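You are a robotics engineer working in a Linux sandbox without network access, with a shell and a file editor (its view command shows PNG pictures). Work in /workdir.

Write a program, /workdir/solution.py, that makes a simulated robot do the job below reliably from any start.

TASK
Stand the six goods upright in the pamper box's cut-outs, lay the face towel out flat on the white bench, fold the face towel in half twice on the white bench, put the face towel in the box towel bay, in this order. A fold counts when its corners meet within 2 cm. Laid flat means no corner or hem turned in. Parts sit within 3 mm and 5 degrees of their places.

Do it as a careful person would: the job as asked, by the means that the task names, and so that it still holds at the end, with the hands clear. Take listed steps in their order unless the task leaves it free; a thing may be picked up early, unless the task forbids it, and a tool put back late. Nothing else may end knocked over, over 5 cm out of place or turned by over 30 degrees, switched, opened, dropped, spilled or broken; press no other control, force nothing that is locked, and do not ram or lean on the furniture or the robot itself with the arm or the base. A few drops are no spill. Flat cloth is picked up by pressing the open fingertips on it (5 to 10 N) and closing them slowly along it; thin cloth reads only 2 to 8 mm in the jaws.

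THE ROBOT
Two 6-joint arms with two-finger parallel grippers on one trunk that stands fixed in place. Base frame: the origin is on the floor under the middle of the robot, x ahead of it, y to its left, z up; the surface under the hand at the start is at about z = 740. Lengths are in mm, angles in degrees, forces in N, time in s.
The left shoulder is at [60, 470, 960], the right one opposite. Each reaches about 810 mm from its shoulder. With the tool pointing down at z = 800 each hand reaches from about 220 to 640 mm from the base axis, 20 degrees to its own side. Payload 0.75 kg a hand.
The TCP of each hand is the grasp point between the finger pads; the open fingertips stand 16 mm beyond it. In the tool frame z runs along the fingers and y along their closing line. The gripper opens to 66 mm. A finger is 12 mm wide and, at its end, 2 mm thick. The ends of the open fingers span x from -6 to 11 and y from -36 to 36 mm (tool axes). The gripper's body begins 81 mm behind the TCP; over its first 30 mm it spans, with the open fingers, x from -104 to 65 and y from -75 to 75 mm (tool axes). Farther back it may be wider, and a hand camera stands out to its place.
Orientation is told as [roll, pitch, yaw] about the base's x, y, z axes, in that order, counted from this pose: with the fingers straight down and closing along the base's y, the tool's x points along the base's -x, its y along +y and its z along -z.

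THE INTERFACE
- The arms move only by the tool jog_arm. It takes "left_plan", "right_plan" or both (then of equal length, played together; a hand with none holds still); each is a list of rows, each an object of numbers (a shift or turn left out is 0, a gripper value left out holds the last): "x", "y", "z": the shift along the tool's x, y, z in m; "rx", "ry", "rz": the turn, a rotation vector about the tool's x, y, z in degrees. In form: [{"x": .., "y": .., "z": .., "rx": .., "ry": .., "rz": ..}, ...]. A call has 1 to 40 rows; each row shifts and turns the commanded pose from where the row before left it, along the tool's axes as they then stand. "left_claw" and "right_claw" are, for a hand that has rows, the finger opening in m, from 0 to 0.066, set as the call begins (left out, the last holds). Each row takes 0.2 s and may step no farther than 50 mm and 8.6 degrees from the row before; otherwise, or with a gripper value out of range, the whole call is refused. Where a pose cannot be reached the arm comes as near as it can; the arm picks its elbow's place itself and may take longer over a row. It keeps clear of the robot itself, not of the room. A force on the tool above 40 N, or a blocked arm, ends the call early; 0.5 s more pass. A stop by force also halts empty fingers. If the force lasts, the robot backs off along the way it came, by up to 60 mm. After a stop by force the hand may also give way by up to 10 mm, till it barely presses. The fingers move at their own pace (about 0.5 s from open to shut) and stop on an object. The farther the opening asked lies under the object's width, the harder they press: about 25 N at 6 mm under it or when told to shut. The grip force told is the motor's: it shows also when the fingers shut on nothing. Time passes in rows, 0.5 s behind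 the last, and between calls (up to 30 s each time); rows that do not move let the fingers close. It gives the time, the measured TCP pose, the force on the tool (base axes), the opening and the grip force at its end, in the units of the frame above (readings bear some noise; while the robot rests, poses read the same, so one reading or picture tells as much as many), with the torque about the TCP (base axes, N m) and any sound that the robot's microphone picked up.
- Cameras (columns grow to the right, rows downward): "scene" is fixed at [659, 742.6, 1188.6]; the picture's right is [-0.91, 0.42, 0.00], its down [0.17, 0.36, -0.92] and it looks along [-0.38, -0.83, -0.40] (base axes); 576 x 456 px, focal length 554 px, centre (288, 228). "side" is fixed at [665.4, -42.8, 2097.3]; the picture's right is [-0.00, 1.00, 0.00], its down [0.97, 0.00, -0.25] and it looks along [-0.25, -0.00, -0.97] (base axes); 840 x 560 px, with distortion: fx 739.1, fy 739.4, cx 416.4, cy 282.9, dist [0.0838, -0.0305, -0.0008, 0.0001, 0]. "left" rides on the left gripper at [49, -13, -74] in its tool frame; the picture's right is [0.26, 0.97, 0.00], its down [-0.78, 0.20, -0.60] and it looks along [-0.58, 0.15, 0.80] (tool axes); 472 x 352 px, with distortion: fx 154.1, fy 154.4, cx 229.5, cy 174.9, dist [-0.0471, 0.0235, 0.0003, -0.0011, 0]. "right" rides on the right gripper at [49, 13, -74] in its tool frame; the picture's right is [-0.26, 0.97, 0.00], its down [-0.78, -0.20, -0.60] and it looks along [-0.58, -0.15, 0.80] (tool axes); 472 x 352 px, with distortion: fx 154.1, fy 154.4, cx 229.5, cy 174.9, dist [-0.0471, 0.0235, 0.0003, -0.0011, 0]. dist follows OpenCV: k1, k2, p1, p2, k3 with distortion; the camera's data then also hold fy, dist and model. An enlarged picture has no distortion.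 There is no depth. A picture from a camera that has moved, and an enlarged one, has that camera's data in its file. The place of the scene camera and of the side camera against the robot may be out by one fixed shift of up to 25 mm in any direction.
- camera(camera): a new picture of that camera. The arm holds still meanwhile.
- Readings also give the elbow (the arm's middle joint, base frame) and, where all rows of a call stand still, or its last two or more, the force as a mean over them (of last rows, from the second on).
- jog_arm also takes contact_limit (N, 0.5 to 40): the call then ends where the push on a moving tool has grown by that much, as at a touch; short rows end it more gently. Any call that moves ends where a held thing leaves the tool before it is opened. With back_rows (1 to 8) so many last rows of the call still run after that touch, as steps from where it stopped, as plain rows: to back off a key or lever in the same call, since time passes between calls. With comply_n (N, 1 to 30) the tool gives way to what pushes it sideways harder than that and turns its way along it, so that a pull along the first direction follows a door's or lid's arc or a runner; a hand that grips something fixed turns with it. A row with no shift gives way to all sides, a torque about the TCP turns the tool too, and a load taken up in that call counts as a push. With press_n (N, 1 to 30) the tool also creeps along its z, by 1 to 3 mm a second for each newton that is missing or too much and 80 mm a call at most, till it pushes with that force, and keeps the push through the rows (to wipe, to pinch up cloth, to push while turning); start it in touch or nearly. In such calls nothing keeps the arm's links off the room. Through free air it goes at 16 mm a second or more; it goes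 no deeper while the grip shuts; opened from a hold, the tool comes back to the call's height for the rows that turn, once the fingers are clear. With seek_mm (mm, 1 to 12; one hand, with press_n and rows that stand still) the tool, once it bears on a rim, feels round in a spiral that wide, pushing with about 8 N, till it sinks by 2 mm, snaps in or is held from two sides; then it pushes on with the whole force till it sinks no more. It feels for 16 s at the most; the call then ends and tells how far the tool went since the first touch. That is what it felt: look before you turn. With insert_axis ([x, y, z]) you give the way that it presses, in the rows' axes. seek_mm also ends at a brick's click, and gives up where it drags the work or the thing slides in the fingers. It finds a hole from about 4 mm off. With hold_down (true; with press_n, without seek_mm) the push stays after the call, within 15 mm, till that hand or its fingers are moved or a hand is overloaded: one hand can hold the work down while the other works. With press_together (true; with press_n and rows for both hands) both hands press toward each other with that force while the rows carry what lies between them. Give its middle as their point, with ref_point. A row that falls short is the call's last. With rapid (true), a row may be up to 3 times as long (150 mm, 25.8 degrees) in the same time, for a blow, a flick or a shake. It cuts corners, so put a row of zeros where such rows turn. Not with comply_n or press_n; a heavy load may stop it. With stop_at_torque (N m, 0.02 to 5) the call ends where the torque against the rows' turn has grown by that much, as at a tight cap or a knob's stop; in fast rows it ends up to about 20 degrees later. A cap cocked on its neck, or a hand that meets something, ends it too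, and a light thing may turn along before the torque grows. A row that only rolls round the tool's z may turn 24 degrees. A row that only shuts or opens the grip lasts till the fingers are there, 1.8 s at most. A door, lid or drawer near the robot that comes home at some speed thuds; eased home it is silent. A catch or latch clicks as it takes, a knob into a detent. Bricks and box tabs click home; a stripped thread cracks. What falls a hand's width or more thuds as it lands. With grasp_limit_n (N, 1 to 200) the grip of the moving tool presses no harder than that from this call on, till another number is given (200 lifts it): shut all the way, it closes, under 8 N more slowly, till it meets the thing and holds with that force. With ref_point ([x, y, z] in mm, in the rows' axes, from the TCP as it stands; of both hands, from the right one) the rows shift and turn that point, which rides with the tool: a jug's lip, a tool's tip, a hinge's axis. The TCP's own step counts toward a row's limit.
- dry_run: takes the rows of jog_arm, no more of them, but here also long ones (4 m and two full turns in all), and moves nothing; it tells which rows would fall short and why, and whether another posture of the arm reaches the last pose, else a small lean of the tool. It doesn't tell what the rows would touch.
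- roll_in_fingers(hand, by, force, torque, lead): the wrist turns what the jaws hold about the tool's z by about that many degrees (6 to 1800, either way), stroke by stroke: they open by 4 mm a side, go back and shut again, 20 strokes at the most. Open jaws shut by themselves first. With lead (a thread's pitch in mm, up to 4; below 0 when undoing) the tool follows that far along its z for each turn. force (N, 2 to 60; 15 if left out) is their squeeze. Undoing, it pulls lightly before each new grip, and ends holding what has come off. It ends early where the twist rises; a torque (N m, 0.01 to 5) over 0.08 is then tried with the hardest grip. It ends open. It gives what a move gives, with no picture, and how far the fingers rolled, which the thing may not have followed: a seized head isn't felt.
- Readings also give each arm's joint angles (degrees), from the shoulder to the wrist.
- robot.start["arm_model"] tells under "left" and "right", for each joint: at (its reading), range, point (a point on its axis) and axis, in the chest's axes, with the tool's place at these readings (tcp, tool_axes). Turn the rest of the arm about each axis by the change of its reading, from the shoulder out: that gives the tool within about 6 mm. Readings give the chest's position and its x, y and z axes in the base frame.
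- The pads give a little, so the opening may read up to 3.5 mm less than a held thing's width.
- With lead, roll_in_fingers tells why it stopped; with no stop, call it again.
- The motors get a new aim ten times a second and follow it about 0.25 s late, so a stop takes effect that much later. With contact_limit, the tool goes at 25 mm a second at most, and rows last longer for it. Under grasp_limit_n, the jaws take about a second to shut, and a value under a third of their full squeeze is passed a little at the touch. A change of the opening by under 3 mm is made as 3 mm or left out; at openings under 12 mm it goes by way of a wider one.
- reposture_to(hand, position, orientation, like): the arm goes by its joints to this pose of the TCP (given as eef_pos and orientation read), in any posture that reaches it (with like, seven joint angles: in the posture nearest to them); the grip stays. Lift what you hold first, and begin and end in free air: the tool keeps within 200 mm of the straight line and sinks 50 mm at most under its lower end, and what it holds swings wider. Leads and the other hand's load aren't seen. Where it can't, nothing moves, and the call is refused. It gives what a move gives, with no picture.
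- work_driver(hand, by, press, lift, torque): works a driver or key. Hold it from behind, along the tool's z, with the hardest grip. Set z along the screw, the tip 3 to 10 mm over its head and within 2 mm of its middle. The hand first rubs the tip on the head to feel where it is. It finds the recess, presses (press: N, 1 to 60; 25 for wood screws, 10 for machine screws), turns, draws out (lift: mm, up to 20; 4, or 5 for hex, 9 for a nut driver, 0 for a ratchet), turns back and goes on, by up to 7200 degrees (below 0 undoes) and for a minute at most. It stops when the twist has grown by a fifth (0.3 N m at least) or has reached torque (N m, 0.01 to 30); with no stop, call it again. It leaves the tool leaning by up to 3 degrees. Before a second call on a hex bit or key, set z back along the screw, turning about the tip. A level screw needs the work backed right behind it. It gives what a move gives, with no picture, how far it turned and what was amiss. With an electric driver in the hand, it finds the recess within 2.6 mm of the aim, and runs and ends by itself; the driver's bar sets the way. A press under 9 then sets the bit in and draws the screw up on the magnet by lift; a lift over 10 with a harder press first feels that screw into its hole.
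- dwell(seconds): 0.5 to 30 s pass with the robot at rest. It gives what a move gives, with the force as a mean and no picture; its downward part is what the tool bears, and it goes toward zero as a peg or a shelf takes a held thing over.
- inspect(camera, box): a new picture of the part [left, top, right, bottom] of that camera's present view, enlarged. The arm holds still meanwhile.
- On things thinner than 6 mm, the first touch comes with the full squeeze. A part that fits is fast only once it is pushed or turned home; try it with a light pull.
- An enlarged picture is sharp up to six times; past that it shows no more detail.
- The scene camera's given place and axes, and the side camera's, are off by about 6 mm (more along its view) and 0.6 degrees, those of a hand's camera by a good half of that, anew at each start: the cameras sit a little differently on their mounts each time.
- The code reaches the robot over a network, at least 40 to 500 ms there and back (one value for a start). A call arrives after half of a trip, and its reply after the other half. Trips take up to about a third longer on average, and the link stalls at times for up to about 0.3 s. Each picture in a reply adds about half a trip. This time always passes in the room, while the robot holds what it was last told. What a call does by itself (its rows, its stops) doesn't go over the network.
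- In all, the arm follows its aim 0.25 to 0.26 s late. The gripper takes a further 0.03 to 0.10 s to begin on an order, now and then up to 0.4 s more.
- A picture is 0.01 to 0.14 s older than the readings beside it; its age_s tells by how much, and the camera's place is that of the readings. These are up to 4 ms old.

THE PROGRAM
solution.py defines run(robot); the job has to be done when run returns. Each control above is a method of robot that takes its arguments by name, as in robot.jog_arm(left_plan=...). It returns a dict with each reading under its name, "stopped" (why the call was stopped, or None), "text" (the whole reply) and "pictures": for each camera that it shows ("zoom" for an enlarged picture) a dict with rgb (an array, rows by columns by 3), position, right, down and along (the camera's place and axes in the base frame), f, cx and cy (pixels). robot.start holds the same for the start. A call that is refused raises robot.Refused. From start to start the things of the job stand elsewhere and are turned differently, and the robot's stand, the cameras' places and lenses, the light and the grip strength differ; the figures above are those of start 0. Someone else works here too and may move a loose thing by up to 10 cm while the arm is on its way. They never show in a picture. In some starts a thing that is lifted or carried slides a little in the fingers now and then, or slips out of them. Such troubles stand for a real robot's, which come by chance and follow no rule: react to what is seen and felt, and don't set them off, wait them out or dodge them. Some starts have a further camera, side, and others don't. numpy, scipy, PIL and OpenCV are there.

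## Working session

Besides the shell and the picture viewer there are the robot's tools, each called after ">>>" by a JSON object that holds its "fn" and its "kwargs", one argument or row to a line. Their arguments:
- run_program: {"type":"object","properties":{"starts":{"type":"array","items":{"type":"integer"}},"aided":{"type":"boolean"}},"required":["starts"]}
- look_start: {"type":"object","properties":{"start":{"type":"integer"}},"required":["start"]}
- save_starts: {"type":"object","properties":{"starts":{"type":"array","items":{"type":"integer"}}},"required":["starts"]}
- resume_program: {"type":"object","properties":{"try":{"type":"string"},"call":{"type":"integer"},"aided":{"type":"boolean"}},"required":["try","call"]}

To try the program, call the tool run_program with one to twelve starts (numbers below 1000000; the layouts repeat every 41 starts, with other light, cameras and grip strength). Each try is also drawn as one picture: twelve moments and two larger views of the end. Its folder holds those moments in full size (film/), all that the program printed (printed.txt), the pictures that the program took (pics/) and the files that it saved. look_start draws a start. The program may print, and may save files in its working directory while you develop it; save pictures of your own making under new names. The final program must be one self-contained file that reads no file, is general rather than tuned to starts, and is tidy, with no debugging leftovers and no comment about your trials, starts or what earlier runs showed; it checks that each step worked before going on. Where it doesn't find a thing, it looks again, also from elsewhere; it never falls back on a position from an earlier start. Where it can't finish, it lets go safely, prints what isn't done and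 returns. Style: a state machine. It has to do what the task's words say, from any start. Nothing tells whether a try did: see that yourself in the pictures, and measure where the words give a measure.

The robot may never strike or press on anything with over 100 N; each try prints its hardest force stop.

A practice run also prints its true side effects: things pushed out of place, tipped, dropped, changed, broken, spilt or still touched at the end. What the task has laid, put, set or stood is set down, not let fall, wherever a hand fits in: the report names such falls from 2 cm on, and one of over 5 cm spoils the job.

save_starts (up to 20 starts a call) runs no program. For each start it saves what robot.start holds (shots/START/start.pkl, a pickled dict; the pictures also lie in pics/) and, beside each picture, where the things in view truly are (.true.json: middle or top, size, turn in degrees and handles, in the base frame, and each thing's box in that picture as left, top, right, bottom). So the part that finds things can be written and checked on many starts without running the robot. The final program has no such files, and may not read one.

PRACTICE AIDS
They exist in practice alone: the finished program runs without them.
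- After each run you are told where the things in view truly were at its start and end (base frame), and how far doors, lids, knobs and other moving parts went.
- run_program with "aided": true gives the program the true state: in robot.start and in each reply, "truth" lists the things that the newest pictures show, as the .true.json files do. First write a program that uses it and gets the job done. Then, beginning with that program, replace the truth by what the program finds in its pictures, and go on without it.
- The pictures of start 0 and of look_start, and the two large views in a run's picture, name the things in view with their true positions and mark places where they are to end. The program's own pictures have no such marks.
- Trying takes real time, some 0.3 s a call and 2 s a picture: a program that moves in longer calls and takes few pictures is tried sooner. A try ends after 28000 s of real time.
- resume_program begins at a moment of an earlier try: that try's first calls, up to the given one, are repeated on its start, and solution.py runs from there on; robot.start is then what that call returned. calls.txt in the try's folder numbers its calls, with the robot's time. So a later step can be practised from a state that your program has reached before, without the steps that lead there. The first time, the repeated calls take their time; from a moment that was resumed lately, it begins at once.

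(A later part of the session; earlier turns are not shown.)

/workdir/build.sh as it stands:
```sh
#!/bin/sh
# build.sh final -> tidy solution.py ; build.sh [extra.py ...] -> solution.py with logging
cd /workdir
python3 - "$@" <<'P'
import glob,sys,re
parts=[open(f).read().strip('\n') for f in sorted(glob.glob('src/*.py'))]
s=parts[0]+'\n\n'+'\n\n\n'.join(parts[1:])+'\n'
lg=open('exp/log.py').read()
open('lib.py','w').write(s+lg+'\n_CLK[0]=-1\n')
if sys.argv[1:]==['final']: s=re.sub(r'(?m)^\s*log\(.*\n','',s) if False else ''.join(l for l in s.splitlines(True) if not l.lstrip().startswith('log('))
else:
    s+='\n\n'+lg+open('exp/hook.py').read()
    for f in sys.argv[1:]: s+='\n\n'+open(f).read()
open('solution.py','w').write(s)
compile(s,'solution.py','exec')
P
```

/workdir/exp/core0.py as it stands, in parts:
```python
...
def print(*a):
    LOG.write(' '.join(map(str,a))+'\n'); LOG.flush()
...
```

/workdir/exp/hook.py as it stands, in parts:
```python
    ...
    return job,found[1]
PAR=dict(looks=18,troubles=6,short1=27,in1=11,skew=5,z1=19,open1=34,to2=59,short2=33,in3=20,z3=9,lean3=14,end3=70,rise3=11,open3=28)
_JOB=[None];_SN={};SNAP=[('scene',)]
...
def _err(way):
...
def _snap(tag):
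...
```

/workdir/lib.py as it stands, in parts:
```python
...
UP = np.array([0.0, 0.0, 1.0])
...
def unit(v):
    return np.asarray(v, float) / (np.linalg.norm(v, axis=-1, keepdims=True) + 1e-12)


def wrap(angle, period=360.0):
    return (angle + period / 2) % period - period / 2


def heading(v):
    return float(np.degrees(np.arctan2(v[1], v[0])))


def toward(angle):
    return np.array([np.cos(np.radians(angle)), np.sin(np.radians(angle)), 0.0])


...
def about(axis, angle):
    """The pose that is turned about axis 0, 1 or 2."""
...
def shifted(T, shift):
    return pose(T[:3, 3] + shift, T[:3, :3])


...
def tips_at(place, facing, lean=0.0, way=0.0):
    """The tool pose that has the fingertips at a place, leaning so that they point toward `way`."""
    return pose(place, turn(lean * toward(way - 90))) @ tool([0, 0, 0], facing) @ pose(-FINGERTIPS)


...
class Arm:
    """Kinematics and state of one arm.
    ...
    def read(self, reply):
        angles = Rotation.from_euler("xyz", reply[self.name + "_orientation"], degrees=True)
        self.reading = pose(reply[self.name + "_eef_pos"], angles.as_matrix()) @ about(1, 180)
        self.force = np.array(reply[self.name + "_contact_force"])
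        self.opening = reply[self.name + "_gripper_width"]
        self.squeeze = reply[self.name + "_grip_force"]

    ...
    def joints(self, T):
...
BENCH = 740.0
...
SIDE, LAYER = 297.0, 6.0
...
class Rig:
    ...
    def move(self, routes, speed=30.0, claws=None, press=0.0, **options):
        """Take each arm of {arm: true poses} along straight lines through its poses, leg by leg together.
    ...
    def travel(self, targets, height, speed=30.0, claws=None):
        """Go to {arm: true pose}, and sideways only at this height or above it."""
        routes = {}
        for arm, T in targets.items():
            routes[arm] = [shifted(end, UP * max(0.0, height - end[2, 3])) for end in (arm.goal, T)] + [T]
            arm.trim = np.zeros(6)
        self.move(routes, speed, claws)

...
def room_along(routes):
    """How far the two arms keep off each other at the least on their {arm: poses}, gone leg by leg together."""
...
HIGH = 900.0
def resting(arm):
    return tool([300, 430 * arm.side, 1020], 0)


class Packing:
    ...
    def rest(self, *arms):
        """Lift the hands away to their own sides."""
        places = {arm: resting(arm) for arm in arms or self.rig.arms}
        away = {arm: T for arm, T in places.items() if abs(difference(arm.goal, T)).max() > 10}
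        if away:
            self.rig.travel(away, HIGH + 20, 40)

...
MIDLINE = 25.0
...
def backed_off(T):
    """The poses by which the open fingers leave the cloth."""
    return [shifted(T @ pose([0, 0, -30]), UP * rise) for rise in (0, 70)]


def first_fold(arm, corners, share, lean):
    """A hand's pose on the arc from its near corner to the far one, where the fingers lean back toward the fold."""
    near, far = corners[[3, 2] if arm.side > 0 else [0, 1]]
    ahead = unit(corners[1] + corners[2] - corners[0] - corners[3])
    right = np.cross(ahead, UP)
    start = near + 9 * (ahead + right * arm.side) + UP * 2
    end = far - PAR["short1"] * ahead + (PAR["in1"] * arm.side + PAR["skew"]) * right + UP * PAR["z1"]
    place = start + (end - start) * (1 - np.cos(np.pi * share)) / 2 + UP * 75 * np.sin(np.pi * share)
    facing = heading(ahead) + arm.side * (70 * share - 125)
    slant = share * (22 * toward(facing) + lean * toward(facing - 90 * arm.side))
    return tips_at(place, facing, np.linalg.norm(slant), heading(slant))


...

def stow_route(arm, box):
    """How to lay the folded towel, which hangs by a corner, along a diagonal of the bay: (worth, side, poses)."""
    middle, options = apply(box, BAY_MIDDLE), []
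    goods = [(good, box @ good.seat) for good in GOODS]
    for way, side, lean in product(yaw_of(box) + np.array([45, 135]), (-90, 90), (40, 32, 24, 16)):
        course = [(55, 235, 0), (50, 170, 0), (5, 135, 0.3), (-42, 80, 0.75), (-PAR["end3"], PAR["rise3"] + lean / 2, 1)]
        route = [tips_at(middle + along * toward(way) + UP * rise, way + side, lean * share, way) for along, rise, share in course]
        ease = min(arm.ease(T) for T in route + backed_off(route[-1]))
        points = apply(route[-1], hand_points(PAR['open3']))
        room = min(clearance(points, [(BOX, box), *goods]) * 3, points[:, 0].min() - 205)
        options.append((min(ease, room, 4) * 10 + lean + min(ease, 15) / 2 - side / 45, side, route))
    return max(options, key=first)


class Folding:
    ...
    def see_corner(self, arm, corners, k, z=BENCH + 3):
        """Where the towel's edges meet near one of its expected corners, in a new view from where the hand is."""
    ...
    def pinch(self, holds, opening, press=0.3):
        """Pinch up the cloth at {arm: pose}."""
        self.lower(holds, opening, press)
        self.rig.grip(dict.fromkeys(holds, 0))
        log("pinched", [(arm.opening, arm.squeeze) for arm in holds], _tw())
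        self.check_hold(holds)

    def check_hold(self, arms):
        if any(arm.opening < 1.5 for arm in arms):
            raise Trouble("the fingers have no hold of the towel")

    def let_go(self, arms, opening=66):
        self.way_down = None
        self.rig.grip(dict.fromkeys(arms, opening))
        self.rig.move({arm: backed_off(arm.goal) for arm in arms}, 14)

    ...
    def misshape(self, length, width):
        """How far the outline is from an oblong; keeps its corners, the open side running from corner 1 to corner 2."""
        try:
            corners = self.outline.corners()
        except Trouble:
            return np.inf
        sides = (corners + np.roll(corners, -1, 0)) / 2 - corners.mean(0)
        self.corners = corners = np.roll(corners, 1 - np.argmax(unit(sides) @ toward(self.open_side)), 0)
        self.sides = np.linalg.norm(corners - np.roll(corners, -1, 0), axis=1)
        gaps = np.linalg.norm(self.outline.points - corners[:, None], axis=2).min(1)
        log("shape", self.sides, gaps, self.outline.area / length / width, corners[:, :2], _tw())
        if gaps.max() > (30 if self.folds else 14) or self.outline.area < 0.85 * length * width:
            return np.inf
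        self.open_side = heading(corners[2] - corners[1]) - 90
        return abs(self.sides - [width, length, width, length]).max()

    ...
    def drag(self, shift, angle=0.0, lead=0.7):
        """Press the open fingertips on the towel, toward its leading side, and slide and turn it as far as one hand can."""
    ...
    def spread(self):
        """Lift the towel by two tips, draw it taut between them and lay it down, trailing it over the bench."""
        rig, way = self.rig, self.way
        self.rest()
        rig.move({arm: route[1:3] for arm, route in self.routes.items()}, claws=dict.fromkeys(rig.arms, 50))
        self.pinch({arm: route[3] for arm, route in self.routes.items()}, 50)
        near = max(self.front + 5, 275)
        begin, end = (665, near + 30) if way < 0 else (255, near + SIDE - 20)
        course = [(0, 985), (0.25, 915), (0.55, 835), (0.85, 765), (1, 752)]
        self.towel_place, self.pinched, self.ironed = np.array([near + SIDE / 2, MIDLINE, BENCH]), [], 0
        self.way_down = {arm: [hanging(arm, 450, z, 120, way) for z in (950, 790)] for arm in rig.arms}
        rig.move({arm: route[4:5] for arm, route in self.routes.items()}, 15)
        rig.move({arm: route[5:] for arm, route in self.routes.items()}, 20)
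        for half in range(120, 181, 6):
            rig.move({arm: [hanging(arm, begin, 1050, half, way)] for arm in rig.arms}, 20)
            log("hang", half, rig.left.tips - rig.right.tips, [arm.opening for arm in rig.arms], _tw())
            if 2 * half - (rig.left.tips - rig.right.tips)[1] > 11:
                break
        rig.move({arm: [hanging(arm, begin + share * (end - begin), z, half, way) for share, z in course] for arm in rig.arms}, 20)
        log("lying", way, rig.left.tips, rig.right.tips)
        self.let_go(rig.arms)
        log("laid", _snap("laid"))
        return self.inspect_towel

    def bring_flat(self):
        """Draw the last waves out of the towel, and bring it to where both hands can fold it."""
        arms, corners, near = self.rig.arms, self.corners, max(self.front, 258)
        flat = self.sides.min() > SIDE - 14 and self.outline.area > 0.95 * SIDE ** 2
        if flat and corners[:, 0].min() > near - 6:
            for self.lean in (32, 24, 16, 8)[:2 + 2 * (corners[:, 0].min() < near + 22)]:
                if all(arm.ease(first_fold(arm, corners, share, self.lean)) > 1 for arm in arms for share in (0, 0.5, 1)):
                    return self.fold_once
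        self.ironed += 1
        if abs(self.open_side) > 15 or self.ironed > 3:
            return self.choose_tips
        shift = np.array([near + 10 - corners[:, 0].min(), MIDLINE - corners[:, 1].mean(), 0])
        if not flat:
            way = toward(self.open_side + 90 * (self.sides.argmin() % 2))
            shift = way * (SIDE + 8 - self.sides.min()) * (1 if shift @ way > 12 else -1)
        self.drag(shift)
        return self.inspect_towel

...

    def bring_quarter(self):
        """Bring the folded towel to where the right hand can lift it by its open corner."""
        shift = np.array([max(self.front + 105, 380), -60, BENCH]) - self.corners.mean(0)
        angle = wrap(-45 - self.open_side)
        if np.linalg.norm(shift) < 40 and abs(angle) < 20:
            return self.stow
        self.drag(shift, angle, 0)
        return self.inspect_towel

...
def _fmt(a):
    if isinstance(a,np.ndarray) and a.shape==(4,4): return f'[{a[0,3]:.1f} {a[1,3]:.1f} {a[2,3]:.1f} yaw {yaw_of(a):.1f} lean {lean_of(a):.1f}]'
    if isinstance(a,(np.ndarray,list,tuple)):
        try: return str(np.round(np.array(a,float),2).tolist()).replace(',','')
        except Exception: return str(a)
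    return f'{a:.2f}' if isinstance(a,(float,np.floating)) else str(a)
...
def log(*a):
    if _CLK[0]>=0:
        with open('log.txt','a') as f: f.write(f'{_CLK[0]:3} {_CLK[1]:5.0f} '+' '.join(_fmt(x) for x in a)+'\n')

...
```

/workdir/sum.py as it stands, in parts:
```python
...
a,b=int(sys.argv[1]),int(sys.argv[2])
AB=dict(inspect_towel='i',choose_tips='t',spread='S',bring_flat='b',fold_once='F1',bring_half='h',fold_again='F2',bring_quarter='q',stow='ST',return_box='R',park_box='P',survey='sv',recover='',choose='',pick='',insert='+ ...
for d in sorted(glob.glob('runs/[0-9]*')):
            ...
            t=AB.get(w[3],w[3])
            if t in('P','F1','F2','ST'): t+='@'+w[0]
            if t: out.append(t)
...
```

```bash
cd /workdir; cat snaps.py | head -30; python3 snaps.py 050 laid 250; cat src/45_cloth.py
```

```text
import sys,glob,cv2,numpy as np
# snaps.py RUNPREFIX tag [size] : one snap per run
sz=int(sys.argv[3]) if len(sys.argv)>3 else 400
ims=[]
for d in sorted(glob.glob(f'runs/{sys.argv[1]}*')):
    for tag in sys.argv[2].split(','):
        for f in sorted(glob.glob(f'{d}/s*_{tag}.jpg'))[-int(sys.argv[4]) if len(sys.argv)>4 else -1:]:
            im=cv2.imread(f);k=sz/max(im.shape[1],im.shape[0]*4/3);im=cv2.resize(im,None,fx=k,fy=k,interpolation=cv2.INTER_AREA)
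            c=np.zeros((sz*3//4+1,sz+1,3),np.uint8);c[:im.shape[0],:im.shape[1]]=im
            cv2.putText(c,d[5:].replace('_start',' s')+' '+tag,(3,16),0,.55,(0,0,255),2);ims.append(c)
n=1604//(sz+1)
while len(ims)%n: ims.append(ims[0]*0)
cv2.imwrite('dbg/a.png',np.vstack([np.hstack(ims[i:i+n]) for i in range(0,len(ims),n)]))
# ------------------------------------------------------------------ finding the towel

SIDE, LAYER = 297.0, 6.0


class Tip:
    """A sharp point of the towel's outline, with the heading that leads from it into the cloth."""

    def __init__(self, place, inward, merit):
        self.place, self.inward, self.merit = at_height(place, BENCH), inward, merit

    def moved(self, T):
        return Tip(apply(T, self.place), self.inward + yaw_of(T), self.merit)


class Outline:
    """The towel's outline at height z round a place, as far as all the views agree on it.

    Its points run anticlockwise, 1 mm apart; `sure` tells which of them are edges of the cloth
    rather than of the views.
    """

    def __init__(self, views, place, reach, z=BENCH + 3):
        chart = Chart(place[:2] - reach, place[:2] + reach, max(0.5, reach / 200))
        seen, bare = np.zeros((2, *chart.spots.shape[:2]), bool)
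        for view in views:
            teal, shown = chart.paint(view, view.teal, z)
            seen |= shown
            bare |= shown & (teal < 0)
        loops = cv2.findContours((seen & ~bare).astype(np.uint8), cv2.RETR_EXTERNAL, cv2.CHAIN_APPROX_NONE)[0]
        loop = max(loops, key=cv2.contourArea, default=np.zeros((1, 1, 2), np.int32))
        self.area = cv2.contourArea(loop) * chart.cell ** 2
        if self.area < 400:
            raise Trouble("the towel is not to be seen")
        cells = loop[:, 0, ::-1]
        sure = cv2.dilate(bare.astype(np.uint8), np.ones((3, 3)))[cells[:, 0], cells[:, 1]]
        points = gaussian_filter1d(chart.low + chart.cell * cells, 1.5, axis=0, mode="wrap")
        along = np.concatenate([[0], np.linalg.norm(np.diff(points, axis=0), axis=1).cumsum()])
        steps = np.arange(0, along[-1], 1.0)
        self.points = np.transpose([np.interp(steps, along, values) for values in (*points.T, np.full(len(along), BENCH))])
        self.sure = np.interp(steps, along, sure) > 0.5
        moments = cv2.moments(self.points[:, :2].astype(np.float32))
        self.middle = np.array([moments["m10"], moments["m01"], BENCH * moments["m00"]]) / moments["m00"]

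    def tips(self):
        """The places where two straight edges meet sharply at about a right angle."""
        def at(step):
            return np.roll(self.points, -step, 0)

        ahead, behind = unit(at(16) - at(4)), unit(at(-16) - at(-4))
        sine = np.cross(ahead, behind)[:, 2]
        angle = np.degrees(np.arctan2(sine, (ahead * behind).sum(1)))
        meet = at(4) + ahead * (np.cross(at(-4) - at(4), behind)[:, 2] / np.maximum(sine, 0.1))[:, None]
        blunt = np.linalg.norm(meet - self.points, axis=1)
        bent = abs(np.cross(ahead, at(10) - at(4))[:, 2]) + abs(np.cross(behind, at(-10) - at(-4))[:, 2])
        merit = np.exp(-((angle - 90) / 35) ** 2 - (blunt / 4) ** 2 - (bent / 2) ** 2)
        merit *= minimum_filter1d(self.sure, 25, mode="wrap")
        peaks = np.flatnonzero((merit > 0.1) & (merit == maximum_filter1d(merit, 25, mode="wrap")))
        return [Tip(meet[k], heading(ahead[k] + behind[k]), merit[k]) for k in peaks]

    def bulges(self):
        """The places that stand out farthest from the middle, as tips of little merit."""
        far = np.linalg.norm(self.points - self.middle, axis=1)
        inward = np.roll(self.points, 30, 0) + np.roll(self.points, -30, 0) - 2 * self.points
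        return [Tip(self.points[k], heading(inward[k]), 0.07) for k in np.flatnonzero(far == maximum_filter1d(far, 81, mode="wrap"))]

    def line(self, a, b, band):
        """The straight edge that runs within a band from a to b, as a point and a direction."""
        point, way, length = (a + b) / 2, unit(b - a), np.linalg.norm(b - a)
        points = self.points[self.sure & (abs((self.points - point) @ way) < length / 2)]
        for width in (band, max(band / 2, 2), max(band / 4, 2)):
            points = points[abs(np.cross(way, points - point)[:, 2]) < width]
            if len(points) < 0.3 * length:
                raise Trouble("an edge of the towel is not straight")
            x, y, *point = cv2.fitLine(points[:, :2].astype(np.float32), cv2.DIST_HUBER, 1, 0.01, 0.01)[:, 0]
            point, way = at_height(point, BENCH), np.array([x, y, 0.0]) * np.sign(x * way[0] + y * way[1])
        return point, way

    def corners(self):
        """Where its four sides meet, anticlockwise from the near right one."""
        box = level(cv2.boxPoints(cv2.minAreaRect(self.points[:, :2].astype(np.float32))), BENCH)
        box = sorted(box, key=lambda corner: wrap(heading(corner - box.mean(0))))
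        sides = [self.line(0.92 * a + 0.08 * b, 0.08 * a + 0.92 * b, 30) for a, b in zip(box, np.roll(box, -1, 0))]
        return np.array([crossing(sides[k - 1], sides[k]) for k in range(4)])


def crossing(one, other):
    (p, u), (q, v) = one, other
    return p + u * np.cross(q - p, v)[2] / np.cross(u, v)[2]


def find_tips(views, place):
    """The tips that lie on the bench: those that different views put at the same place."""
    found = [tip for view in views for tip in Outline([view], place, 260).tips()]
    tips = []
    for tip in sorted(found, key=lambda tip: -tip.merit):
        same = [other for other in found if np.linalg.norm(other.place - tip.place) < 7]
        if all(np.linalg.norm(other.place - tip.place) > 12 for other in tips):
            inward = heading(sum(other.merit * toward(other.inward) for other in same))
            tips.append(Tip(tip.place, inward, sum(other.merit for other in same) / len(views)))
    return tips
```

View /workdir/dbg/a.png

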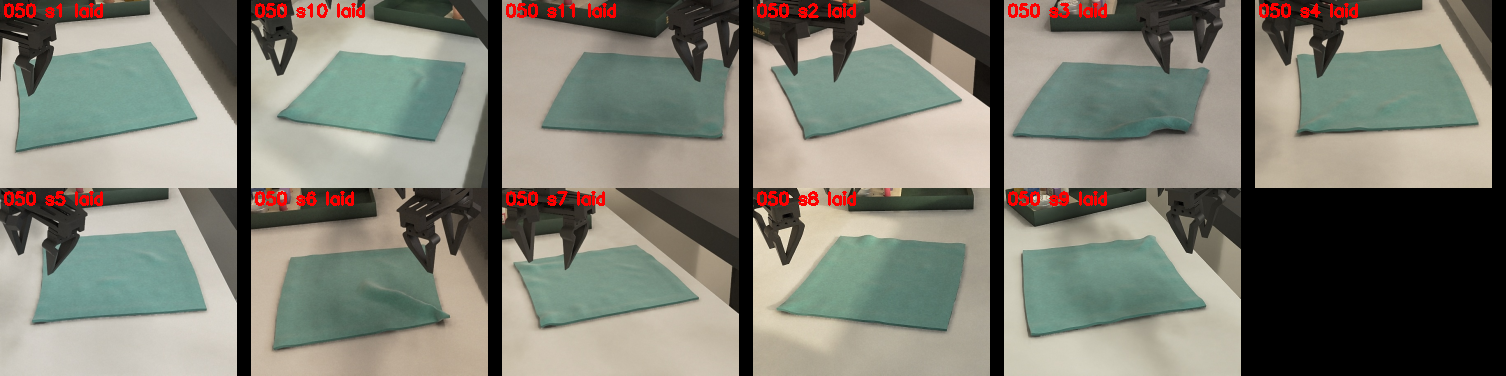

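```bash
cd /workdir; for k in 3 6; do echo == $k; sed -n '/== park_box/,/== bring_half/p' runs/050_start$k/log.txt | grep -E " tips | pair .*True| lying | laid | shape | dragged |TROUBLE|== spread|== fold|== bring" | sed 's/\.[0-9]*\b//g; s/ 740//g' | cut -c1-230 | grep -v "==" ; done; python3 snaps.py 050_start[34] laid 250 6
```

```text
== 3
212   328 shape [98 70 199 249] [3 17 0 35] 0 [[390 197] [480 236] [482 306] [335 441]] | T [[498 329 776] [443 256 743] [501 270 743] [349 405 743]] open 0 top 797
212   328 tips [341 406 -35 0] [374 420 -104 0] [495 270 172 0] [420 379 -38 0] [391 196 87 0] [479 370 -130 0] | T [[498 329 776] [443 256 743] [501 270 743] [349 405 743]] open 0 top 797
221   351 dragged left 7 16 [386 82 755] [-7 9 3]
232   369 shape [114 20 261 281] [12 7 8 55] 0 [[360 47] [467 87] [466 107] [325 327]] | T [[496 219 772] [417 112 743] [486 106 743] [339 271 743]] open 0 top 792
232   369 tips [481 108 174 0] [333 272 -39 0] [370 275 -121 0] [501 241 172 0] [491 230 171 0] [373 55 71 0] | T [[496 219 772] [417 112 743] [486 106 743] [339 271 743]] open 0 top 792
243   386 dragged left 7 8 [337 -30 749] [-7 15 6]
255   417 shape [117 19 258 275] [11 8 5 49] 0 [[321 -73] [432 -35] [431 -16] [291 199]] | T [[461 98 772] [377 -7 743] [448 -20 743] [300 150 743]] open 0 top 792
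255   417 tips [441 -19 172 0] [295 151 -42 0] [333 156 -119 0] [458 114 177 0] [321 161 -109 0] [334 -66 67 0] | T [[461 98 772] [377 -7 743] [448 -20 743] [300 150 743]] open 0 top 792
255   417 pair [295 151] [441 -19] True
268   453 lying 1 [544 150 753] [543 -101 750]
271   457 laid | T [[345 169 743] [332 -126 743] [570 -124 744] [574 163 744]] open 0 top 756
283   498 shape [259 279 254 295] [5 2 3 5] 0 [[298 -122] [557 -118] [559 160] [305 172]] | T [[345 169 743] [332 -126 743] [570 -124 744] [574 163 744]] open 0 top 756
283   498 tips [564 -120 139 0] [568 167 -138 0] [307 175 -49 0] [296 -126 49 0] | T [[345 169 743] [332 -126 743] [570 -124 744] [574 163 744]] open 0 top 756
295   516 dragged right 7 3 [318 -111 744] [7 8 -0]
308   553 shape [269 291 252 296] [6 0 2 1] 0 [[270 -151] [540 -144] [538 146] [285 144]] | T [[322 142 743] [309 -153 743] [547 -150 744] [549 146 744]] open 0 top 756
308   553 tips [544 148 -135 0] [543 -147 137 0] [272 -153 49 0] [284 151 -49 0] | T [[322 142 743] [309 -153 743] [547 -150 744] [549 146 744]] open 0 top 756
308   553 pair [544 148] [543 -147] True
321   590 lying 1 [545 153 753] [545 -105 752]
324   594 laid | T [[349 173 743] [333 -122 743] [565 -122 744] [576 165 743]] open 0 top 755
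336   628 shape [261 280 251 295] [7 1 4 5] 0 [[291 -117] [553 -117] [560 162] [309 177]] | T [[349 173 743] [333 -122 743] [565 -122 744] [576 165 743]] open 0 top 755
336   628 tips [560 -119 138 0] [571 166 -139 0] [296 -119 46 0] [312 179 -50 0] | T [[349 173 743] [333 -122 743] [565 -122 744] [576 165 743]] open 0 top 755
349   647 dragged left 7 4 [289 13 745] [7 -12 -1]
361   676 shape [269 278 255 289] [14 2 3 7] 0 [[249 -122] [518 -119] [523 158] [268 166]] | T [[313 163 743] [298 -125 743] [529 -125 743] [535 163 743]] open 0 top 757
361   676 tips [523 -121 137 0] [528 165 -135 0] [263 -124 50 0] [272 170 -53 0] | T [[313 163 743] [298 -125 743] [529 -125 743] [535 163 743]] open 0 top 757
361   676 pair [528 165] [523 -121] True
373   709 lying 1 [544 148 752] [545 -98 751]
376   713 laid | T [[357 175 743] [333 -117 743] [564 -123 744] [580 162 743]] open 0 top 755
388   746 shape [259 276 250 295] [9 2 5 6] 0 [[290 -113] [549 -116] [565 159] [316 181]] | T [[357 175 743] [333 -117 743] [564 -123 744] [580 162 743]] open 0 top 755
388   746 tips [574 166 -142 0] [296 -115 45 0] [558 -120 135 0] [322 187 -51 0] | T [[357 175 743] [333 -117 743] [564 -123 744] [580 162 743]] open 0 top 755
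401   765 dragged left 7 3 [293 16 745] [8 -11 -0]
414   807 shape [273 277 250 290] [16 2 4 4] 0 [[245 -117] [519 -122] [531 155] [281 170]] | T [[322 166 743] [298 -121 743] [531 -127 743] [542 161 743]] open 0 top 757
414   807 tips [526 -123 132 0] [262 -121 49 0] [283 173 -53 0] [536 165 -137 0] [289 192 -59 0] | T [[322 166 743] [298 -121 743] [531 -127 743] [542 161 743]] open 0 top 757
427   828 dragged left 7 2 [395 330 742] [8 -4 -1]
438   846 shape [260 293 254 297] [9 0 1 3] 0 [[253 88] [512 70] [539 362] [286 384]] | T [[327 373 743] [297 82 743] [525 65 743] [550 359 743]] open 0 top 757
438   846 tips [521 68 130 0] [542 362 -143 0] [262 85 43 0] [288 386 -52 0] | T [[327 373 743] [297 82 743] [525 65 743] [550 359 743]] open 0 top 757
438   846 pair [521 68] [262 85] True
449   884 lying 1 [545 133 753] [541 -82 750]
452   888 laid | T [[326 -61 743] [565 -77 743] [504 61 774] [414 -7 743]] open 0 top 788
464   933 shape [260 182 220 157] [15 0 2 9] 0 [[300 -68] [557 -104] [576 77] [356 78]] | T [[326 -61 743] [565 -77 743] [504 61 774] [414 -7 743]] open 0 top 788
464   933 tips [563 -105 128 0] [300 -53 27 0] [604 41 159 0] [302 -67 27 0] [288 -75 34 0] [571 80 -124 0] | T [[326 -61 743] [565 -77 743] [504 61 774] [414 -7 743]] open 0 top 788
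477   955 dragged left 7 4 [396 209 745] [7 -7 -0]
488   973 shape [272 238 230 130] [4 11 13 1] 0 [[261 112] [509 0] [549 235] [319 229]] | T [[299 99 743] [511 7 745] [467 214 776] [375 153 743]] open 0 top 788
488   973 tips [506 10 117 0] [262 112 22 0] [559 193 154 0] [372 259 -95 0] [380 247 -108 0] [531 237 -115 0] [319 227 -44 0] | T [[299 99 743] [511 7 745] [467 214 776] [375 153 743]] open 0 top 788
500   990 dragged left 7 3 [422 -39 744] [-8 14 6]
511  1010 shape [264 239 228 146] [8 13 7 7] 0 [[273 -7] [522 -100] [547 137] [319 131]] | T [[314 -7 743] [521 -94 745] [469 111 777] [379 48 743]] open 0 top 787
511  1010 tips [518 -93 120 0] [273 -0 26 0] [556 96 157 0] [575 107 165 0] [374 153 -96 0] [532 145 -104 0] [313 115 -34 0] | T [[314 -7 743] [521 -94 745] [469 111 777] [379 48 743]] open 0 top 787
511  1010 pair [273 -0] [518 -93] True
521  1043 lying -1 [303 139 751] [304 -93 750]
524  1046 laid | T [[312 122 743] [283 -97 745] [577 -117 743] [581 183 743]] open 0 top 766
535  1070 shape [292 299 284 278] [2 5 5 28] 0 [[282 -98] [574 -114] [580 185] [296 180]] | T [[312 122 743] [283 -97 745] [577 -117 743] [581 183 743]] open 0 top 766
535  1070 tips [571 -112 131 0] [575 185 -133 0] [277 -94 32 0] [289 158 -43 0] [281 149 -30 0] | T [[312 122 743] [283 -97 745] [577 -117 743] [581 183 743]] open 0 top 766
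548  1089 dragged right 7 2 [289 -98 743] [7 8 -0]
561  1128 shape [297 296 291 293] [2 2 5 32] 0 [[233 -134] [530 -154] [557 140] [266 158]] | T [[293 102 743] [238 -135 745] [533 -160 743] [559 137 743]] open 0 top 764
561  1128 tips [527 -158 127 0] [233 -132 35 0] [553 141 -138 0] [253 121 -29 0] | T [[293 102 743] [238 -135 745] [533 -160 743] [559 137 743]] open 0 top 764
574  1150 dragged left 7 2 [427 336 741] [7 -4 1]
586  1179 shape [291 297 292 290] [2 1 6 41] 0 [[260 97] [550 74] [579 370] [287 387]] | T [[314 313 743] [266 95 745] [556 70 743] [585 368 743]] open 0 top 762
586  1179 tips [576 369 -140 0] [548 72 129 0] [259 99 35 0] [279 345 -46 0] [276 357 -40 0] | T [[314 313 743] [266 95 745] [556 70 743] [585 368 743]] open 0 top 762
599  1203 dragged left 7 3 [364 -59 744] [-6 14 7]
611  1232 shape [295 295 291 297] [3 2 3 3] 0 [[226 -93] [522 -110] [541 184] [250 202]] | T [[258 202 743] [231 -94 745] [526 -114 743] [544 183 743]] open 1 top 748
623  1250 dragged right 7 5 [521 -19 744] [-11 -8 6]
636  1285 shape [298 295 295 292] [1 5 2 3] 0 [[265 -108] [563 -121] [570 174] [274 183]] | T [[282 181 743] [268 -110 745] [563 -126 743] [574 172 743]] open 1 top 748
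== 6
186   341 shape [104 185 165 238] [1 8 77 6] 0 [[362 156] [441 224] [421 408] [260 371]] | T [[429 290 766] [386 216 743] [445 251 743] [260 374 743]] open 0 top 795
186   341 tips [265 370 -26 0] [449 245 -171 0] [314 393 -110 0] [443 329 -136 0] [345 146 67 0] | T [[429 290 766] [386 216 743] [445 251 743] [260 374 743]] open 0 top 795
196   361 dragged left 7 13 [338 -44 754] [-7 14 6]
208   392 shape [99 190 156 236] [0 8 75 7] 0 [[344 -75] [428 -20] [397 166] [243 137]] | T [[417 54 757] [373 -22 743] [435 7 743] [246 139 743]] open 0 top 793
208   392 tips [248 136 -26 0] [435 3 -173 0] [437 91 -135 0] [425 88 -142 0] [298 151 -110 0] [333 -77 73 0] | T [[417 54 757] [373 -22 743] [435 7 743] [246 139 743]] open 0 top 793
208   392 pair [248 136] [435 3] True
220   436 lying 1 [545 142 753] [544 -96 751]
223   441 laid | T [[343 173 743] [320 -124 743] [559 -126 743] [570 163 746]] open 0 top 757
235   487 shape [259 284 252 292] [4 1 2 3] 0 [[297 -123] [557 -129] [563 154] [311 168]] | T [[343 173 743] [320 -124 743] [559 -126 743] [570 163 746]] open 0 top 757
235   487 tips [562 -128 131 0] [575 158 -136 0] [314 171 -48 0] [290 -129 47 0] | T [[343 173 743] [320 -124 743] [559 -126 743] [570 163 746]] open 0 top 757
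247   509 dragged right 7 4 [293 -37 745] [6 10 -0]
259   544 shape [271 284 252 288] [19 1 1 0] 0 [[247 -137] [518 -141] [525 143] [273 149]] | T [[307 151 743] [298 -133 743] [523 -138 744] [529 151 744]] open 0 top 758
259   544 tips [522 -139 132 0] [529 148 -131 0] [266 -139 52 0] [273 155 -51 0] [277 173 -56 0] | T [[307 151 743] [298 -133 743] [523 -138 744] [529 151 744]] open 0 top 758
259   544 pair [529 148] [522 -139] True
272   581 lying 1 [546 150 753] [545 -103 750]
275   586 laid | T [[279 174 743] [278 -125 743] [567 -123 745] [571 168 743]] open 0 top 750
287   628 shape [284 289 286 292] [5 0 0 3] 0 [[273 -122] [557 -125] [566 164] [280 170]] | T [[279 174 743] [278 -125 743] [567 -123 745] [571 168 743]] open 0 top 750
300   652 dragged left 7 3 [303 25 744] [7 -11 -2]
312   685 shape [292 282 291 288] [6 3 1 4] 0 [[263 -124] [556 -121] [556 161] [265 164]] | T [[266 172 743] [268 -127 743] [563 -120 745] [561 170 743]] open 0 top 747
324   707 dragged right 7 2 [410 -97 743] [9 11 -0]
337   746 shape [297 294 282 294] [5 2 1 2] 0 [[261 -141] [558 -137] [551 157] [269 153]] | T [[267 159 743] [266 -139 743] [565 -130 744] [555 165 743]] open 1 top 747
350   769 dragged left 7 3 [290 5 744] [8 -11 -1]
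362   800 shape [297 285 290 291] [5 0 2 2] 0 [[249 -141] [546 -132] [540 153] [249 149]] | T [[251 157 743] [255 -141 743] [552 -128 744] [544 162 743]] open 1 top 747
362   800 tips [550 -133 137 0] [543 158 -138 0] [253 152 -47 0] [251 -143 46 0] | T [[251 157 743] [255 -141 743] [552 -128 744] [544 162 743]] open 1 top 747
362   800 pair [543 158] [550 -133] True
375   838 lying 1 [545 147 755] [544 -101 750]
378   844 laid | T [[283 177 743] [275 -122 743] [558 -116 757] [570 167 744]] open 0 top 760
390   886 shape [278 275 281 297] [7 0 0 5] 0 [[270 -124] [548 -115] [563 160] [282 172]] | T [[283 177 743] [275 -122 743] [558 -116 757] [570 167 744]] open 0 top 760
402   903 dragged right 7 2 [407 -102 743] [8 11 -2]
414   933 shape [281 286 285 293] [6 2 0 1] 0 [[268 -145] [549 -135] [562 150] [277 148]] | T [[275 155 743] [271 -143 743] [556 -132 756] [564 159 743]] open 0 top 759
426   955 dragged left 7 3 [295 12 744] [7 -11 -1]
438   986 shape [287 277 295 293] [8 2 0 5] 0 [[252 -146] [539 -129] [550 147] [255 147]] | T [[257 156 743] [259 -143 743] [543 -129 757] [551 158 744]] open 0 top 759
451  1009 dragged left 7 2 [404 127 743] [8 -8 -2]
464  1044 shape [284 286 294 297] [6 4 3 3] 0 [[250 -125] [534 -120] [556 165] [262 171]] | T [[258 174 743] [258 -122 744] [539 -120 757] [556 171 743]] open 0 top 759
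464  1044 tips [556 167 -138 0] [259 172 -44 0] [254 -124 45 0] [534 -133 61 0] [551 -138 132 0] | T [[258 174 743] [258 -122 744] [539 -120 757] [556 171 743]] open 0 top 759
464  1044 pair [259 172] [254 -124] True
477  1081 lying -1 [303 160 752] [306 -110 751]
480  1087 laid | T [[293 182 761] [281 -103 744] [577 -119 743] [572 180 743]] open 0 top 762
492  1126 shape [293 299 271 277] [6 5 6 5] 0 [[284 -110] [577 -124] [577 175] [306 166]] | T [[293 182 761] [281 -103 744] [577 -119 743] [572 180 743]] open 0 top 762
505  1150 dragged left 7 3 [310 25 744] [7 -10 -2]
518  1195 shape [297 288 293 293] [2 3 2 1] 0 [[261 -112] [559 -123] [570 165] [277 180]] | T [[274 188 745] [261 -108 744] [557 -121 743] [568 173 743]] open 1 top 749
529  1223 TROUBLE an edge of the towel is not straight
554  1314 shape [284 295 291 295] [10 2 4 7] 0 [[247 -114] [531 -125] [548 169] [257 181]] | T [[260 182 749] [254 -106 743] [533 -121 743] [546 175 743]] open 0 top 753
566  1338 dragged left 7 6 [514 9 745] [-10 8 5]
579  1384 shape [295 293 294 290] [9 4 4 5] 0 [[258 -112] [553 -132] [572 159] [278 177]] | T [[277 178 749] [262 -106 743] [550 -131 743] [569 167 743]] open 1 top 753
601  1442 shape [146 301 146 301] [2 4 2 0] 1 [[391 -128] [537 -136] [548 165] [402 172]] | T [[547 167 748] [533 -127 759] [537 -126 743] [544 171 743]] open 0 top 759
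```

View /workdir/dbg/a.png

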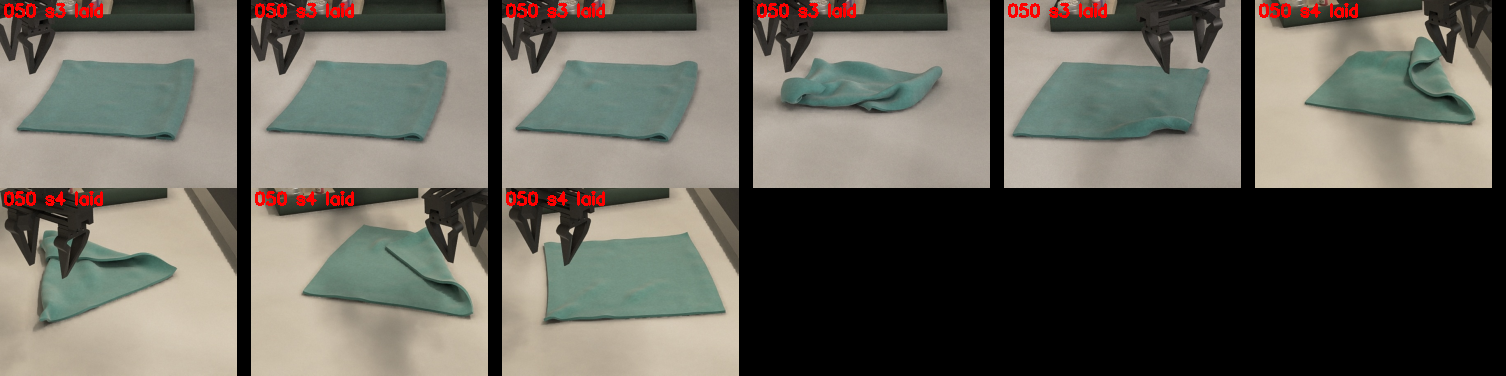

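```bash
cd /workdir; cp -r src src_050; cat > ed.py <<'E'
import re
def sub(path,a,b,n=1):
    s=open(path).read()
    assert s.count(a)>=1,(path,a[:60])
    if n==1: assert s.count(a)==1,(path,a[:60],s.count(a))
    open(path,'w').write(s.replace(a,b))
def between(path,a,b,new):
    s=open(path).read();i=s.index(a);j=s.index(b,i+1);open(path,'w').write(s[:i]+new+s[j:])
E
python3 - <<'E'
from ed import *
p='src/80_towel.py'
between(p,'def first_fold','def stow_route','''def fold_pose(arm, corners, folds, lean, share):
    """A hand's pose on the arc from its near corner to the far one, where the fingers lean back toward the fold."""
    near, far = corners[[3, 2] if arm.side > 0 else [0, 1]]
    ahead = unit(corners[1] + corners[2] - corners[0] - corners[3])
    left = np.cross(UP, ahead)
    bite, short, inside, rise = PAR["fold"][folds][arm.name]
    start = near + bite * (ahead - left * arm.side) + UP * 2
    end = far - short * ahead - inside * arm.side * left + UP * rise
    place = start + (end - start) * (1 - np.cos(np.pi * share)) / 2 + UP * 75 * np.sin(np.pi * share)
    facing = heading(ahead) + arm.side * (70 * share - 125)
    slant = 22 * max(share, folds) * toward(facing) + share * lean * toward(facing - 90 * arm.side)
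    return tips_at(place, facing, np.linalg.norm(slant), heading(slant))


def above_corner(arm, corners, folds):
    """The pose from which a hand sees its near corner."""
    ahead = heading(corners[1] + corners[2] - corners[0] - corners[3])
    place = corners[3 if arm.side > 0 else 0] + 35 * toward(ahead + (8 + 30 * folds) * arm.side)
    return tips_at(place + UP * 90, ahead - 45 * arm.side, 15 + 7 * folds, ahead - 45 * arm.side)


''')
sub(p,'''        ease = min(arm.ease(T) for T in route + backed_off(route[-1]))
''','''        twirl = np.ptp([arm.joints(T)[5] for T in route])
        ease = min(120 - twirl, *map(arm.ease, route + backed_off(route[-1])))
''')
sub(p,"np.argmax(unit(sides) @ toward(self.open_side))","np.argmax(unit(sides) @ toward(self.open_side) - np.linalg.norm(sides, axis=1) / 100)")
sub(p,'''(255, near + SIDE - 20)
        course = [(0, 985), (0.25, 915), (0.55, 835), (0.85, 765), (1, 752)]''','''(255, near + SIDE + 5)
        course = [(0, 1025), (0.11, 998), (0.29, 940), (0.58, 845), (0.87, 767), (1, 752)]''')
between(p,'    def bring_flat','    def bring_quarter','''    def can_fold(self, corners):
        """Whether both hands reach these corners; keeps how far they can lean back at the far ones."""
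        near = corners[:, 0].min() - max(self.front, 258)
        for self.lean in (32, 24, 16, 8)[:2 + 2 * (near < 22)]:
            if all(arm.ease(fold_pose(arm, corners, self.folds, self.lean, share)) > 1 for arm in self.rig.arms for share in (0, 0.5, 1)):
                return near > -6
        return False

    def way_to_folding(self):
        return np.array([max(self.front, 258) + 10 - self.corners[:, 0].min(), MIDLINE - self.corners[:, 1].mean(), 0])

    def bring_flat(self):
        """Draw the last waves out of the towel, and bring it to where both hands can fold it."""
        flat = self.sides.min() > SIDE - 14 and self.outline.area > 0.95 * SIDE ** 2
        if flat and self.can_fold(self.corners):
            return self.fold
        self.ironed += 1
        if abs(self.open_side) > 15 or self.ironed > 3:
            return self.choose_tips
        shift = self.way_to_folding()
        if not flat:
            way = toward(self.open_side + 90 * (self.sides.argmin() % 2))
            shift = way * (SIDE + 8 - self.sides.min()) * (1 if shift @ way > 12 else -1)
        self.drag(shift)
        return self.inspect_towel

    def bring_half(self):
        """Turn the halved towel's open side to the right, and bring it to where both hands can fold it."""
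        angle, corners = wrap(-90 - self.open_side), np.roll(self.corners, -1, 0)
        if abs(angle) > 10:
            self.drag(np.array([max(self.front, 258) + 165, MIDLINE, BENCH]) - corners.mean(0), angle, 0)
        elif self.can_fold(corners):
            self.corners = corners
            return self.fold
        else:
            self.drag(self.way_to_folding(), angle / 2, 0.4)
        return self.inspect_towel

    def fold(self):
        """Carry the two near corners over to the far ones."""
        rig, corners, level = self.rig, self.corners.copy(), BENCH + 3 + 4 * self.folds
        self.rest()
        rig.travel({arm: above_corner(arm, corners, self.folds) for arm in rig.arms}, HIGH - 40, claws=dict.fromkeys(rig.arms, 66))
        corners[[3, 0]] = [self.see_corner(arm, self.corners, k, level) for arm, k in zip(rig.arms, (3, 0))]
        ahead = heading(corners[1] - corners[0])

        def arc(*tenths):
            return {arm: [fold_pose(arm, corners, self.folds, self.lean, k / 10) for k in tenths] for arm in rig.arms}

        log("before", self.folds, _err(toward(ahead - 90)))
        rig.move({arm: [shifted(route[0], UP * 90)] for arm, route in arc(0).items()})
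        self.pinch({arm: route[0] for arm, route in arc(0).items()}, 50 + 6 * self.folds, BENCH + 60)
        log("bite", *[_fmt((arm.tips - corners[k]) @ about(2, ahead)[:3, :2]) for arm, k in zip(rig.arms, (3, 0))])
        self.way_down = arc(4, 2, 0)
        rig.move(arc(1, 2, 3, 4, 5, 6), 20)
        self.check_hold(rig.arms)
        corners[[2, 1]] = [self.see_corner(arm, self.corners, k, level) for arm, k in zip(rig.arms, (2, 1))]
        rig.move(arc(7, 8, 9, 10), 14)
        log("over", *[_fmt((arm.tips - corners[k]) @ about(2, ahead)[:3, :3]) for arm, k in zip(rig.arms, (2, 1))], _snap("over"))
        self.check_hold(rig.arms)
        self.folds += 1
        self.open_side, self.towel_place = ahead, corners.mean(0) + toward(ahead) * SIDE / 4
        self.let_go(rig.arms, PAR["open1"])
        log(f"fold{self.folds}", self.lean, _snap(f"fold{self.folds}"), _err(toward(ahead)))
        return self.inspect_towel

''')
sub(p,", 50 + 6 * self.folds, BENCH + 60)",", 50 + 6 * self.folds)")
sub(p,"        rig.move({arm: [shifted(route[0], UP * 90)] for arm, route in arc(0).items()})\n","")
sub('exp/hook.py',"PAR=dict(looks=18,troubles=6,short1=27,in1=11,skew=5,z1=19,open1=34,to2=59,short2=33,in3=20,","PAR=dict(looks=18,troubles=6,fold=[dict(left=(9,27,3,19),right=(9,24,19,19)),dict(left=(13,31,15,30),right=(14,31,15,30))],open1=34,in3=25,")
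sub('sum.py',"fold_once='F1'","fold_once='F1',fold='F'")
sub('sum.py',"('P','F1','F2','ST')","('P','F','F1','F2','ST')")
E
./build.sh; cat > t5.py <<'E'
import pickle,numpy as np,lib
from lib import *
exec(open('exp/hook.py').read().split('PAR=')[1].split('\n')[0].join(['lib.PAR=','']))
st=pickle.load(open('shots/0/start.pkl','rb'))
arms=[Arm(n,st) for n in('left','right')]
for folds,w in((0,297),(1,148)):
 for near in(258,268,300,315):
  for mid in(25,0):
    c=np.array([[near,mid-w/2,740],[near+297,mid-w/2,740],[near+297,mid+w/2,740],[near,mid+w/2,740.]])
    out=[]
    for lean in(32,24,16,8):
        out.append(min(a.ease(fold_pose(a,c,folds,lean,s)) for a in arms for s in(0,.5,1)))
    rooms=[]
    R={a:[resting(a),shifted(above_corner(a,c,folds),UP*20),above_corner(a,c,folds),shifted(fold_pose(a,c,folds,24,0),UP*100)]+[fold_pose(a,c,folds,24,s/10) for s in range(11)]+backed_off(fold_pose(a,c,folds,24,1)) for a in arms}
    n=len(R[arms[0]])
    print(folds,near,mid,np.round(out),np.round([room_along({a:r[k:k+2] for a,r in R.items()}) for k in range(n-1)]),[round(a.ease(above_corner(a,c,folds))) for a in arms])
E
python3 t5.py
```

```text
0 258 25 [ 3.  9. 13. 16.] [144. 144.  38.  42.  33.  30.  30.  33.  43.  57.  78. 102. 131. 162.
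 196. 227.] [16, 20]
0 258 0 [ 6. 11. 15. 18.] [144. 144.  38.  42.  33.  30.  30.  33.  43.  57.  78. 102. 131. 162.
 196. 227.] [18, 18]
0 268 25 [ 0.  6. 11. 14.] [144. 144.  38.  42.  33.  30.  30.  33.  43.  57.  78. 102. 131. 162.
 196. 227.] [17, 20]
0 268 0 [ 4.  9. 13. 17.] [144. 144.  38.  42.  33.  30.  30.  33.  43.  57.  78. 102. 131. 162.
 196. 227.] [18, 18]
0 300 25 [-22.  -4.   3.   8.] [144. 144.  38.  42.  33.  30.  30.  33.  43.  57.  78. 102. 131. 162.
 196. 227.] [18, 22]
0 300 0 [-10.   1.   6.  11.] [144. 144.  38.  42.  33.  30.  30.  33.  43.  57.  78. 102. 131. 162.
 196. 227.] [20, 20]
0 315 25 [-35. -19.  -2.   4.] [144. 144.  38.  42.  33.  30.  30.  33.  43.  57.  78. 102. 131. 162.
 196. 227.] [19, 23]
0 315 0 [-26.  -6.   2.   7.] [144. 144.  38.  42.  33.  30.  30.  33.  43.  57.  78. 102. 131. 162.
 196. 227.] [21, 21]
1 258 25 [-7.  1.  6.  9.] [ 55.  55. -56. -24. -35. -43. -47. -47. -46. -42. -33. -20.  -4.  16.
  39.  70.] [10, 15]
1 258 0 [-0.  5. 10. 13.] [ 55.  55. -56. -24. -35. -43. -47. -47. -46. -42. -33. -20.  -4.  16.
  39.  70.] [12, 12]
1 268 25 [-17.  -3.   3.   7.] [ 55.  55. -55. -24. -35. -43. -47. -47. -46. -42. -33. -20.  -4.  16.
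  39.  70.] [11, 15]
1 268 0 [-4.  3.  7. 11.] [ 55.  55. -55. -24. -35. -43. -47. -47. -46. -42. -33. -20.  -4.  16.
  39.  70.] [13, 13]
1 300 25 [-45. -31. -18.  -5.] [ 55.  55. -53. -24. -35. -43. -47. -47. -46. -42. -33. -20.  -4.  16.
  39.  70.] [12, 16]
1 300 0 [-33. -18.  -3.   3.] [ 55.  55. -53. -24. -35. -43. -47. -47. -46. -42. -33. -20.  -4.  16.
  39.  70.] [14, 14]
1 315 25 [-58. -44. -31. -19.] [ 55.  55. -52. -24. -35. -43. -47. -47. -46. -42. -33. -20.  -4.  16.
  39.  70.] [12, 17]
1 315 0 [-47. -32. -18.  -3.] [ 55.  55. -52. -24. -35. -43. -47. -47. -46. -42. -33. -20.  -4.  16.
  39.  70.] [14, 14]
```

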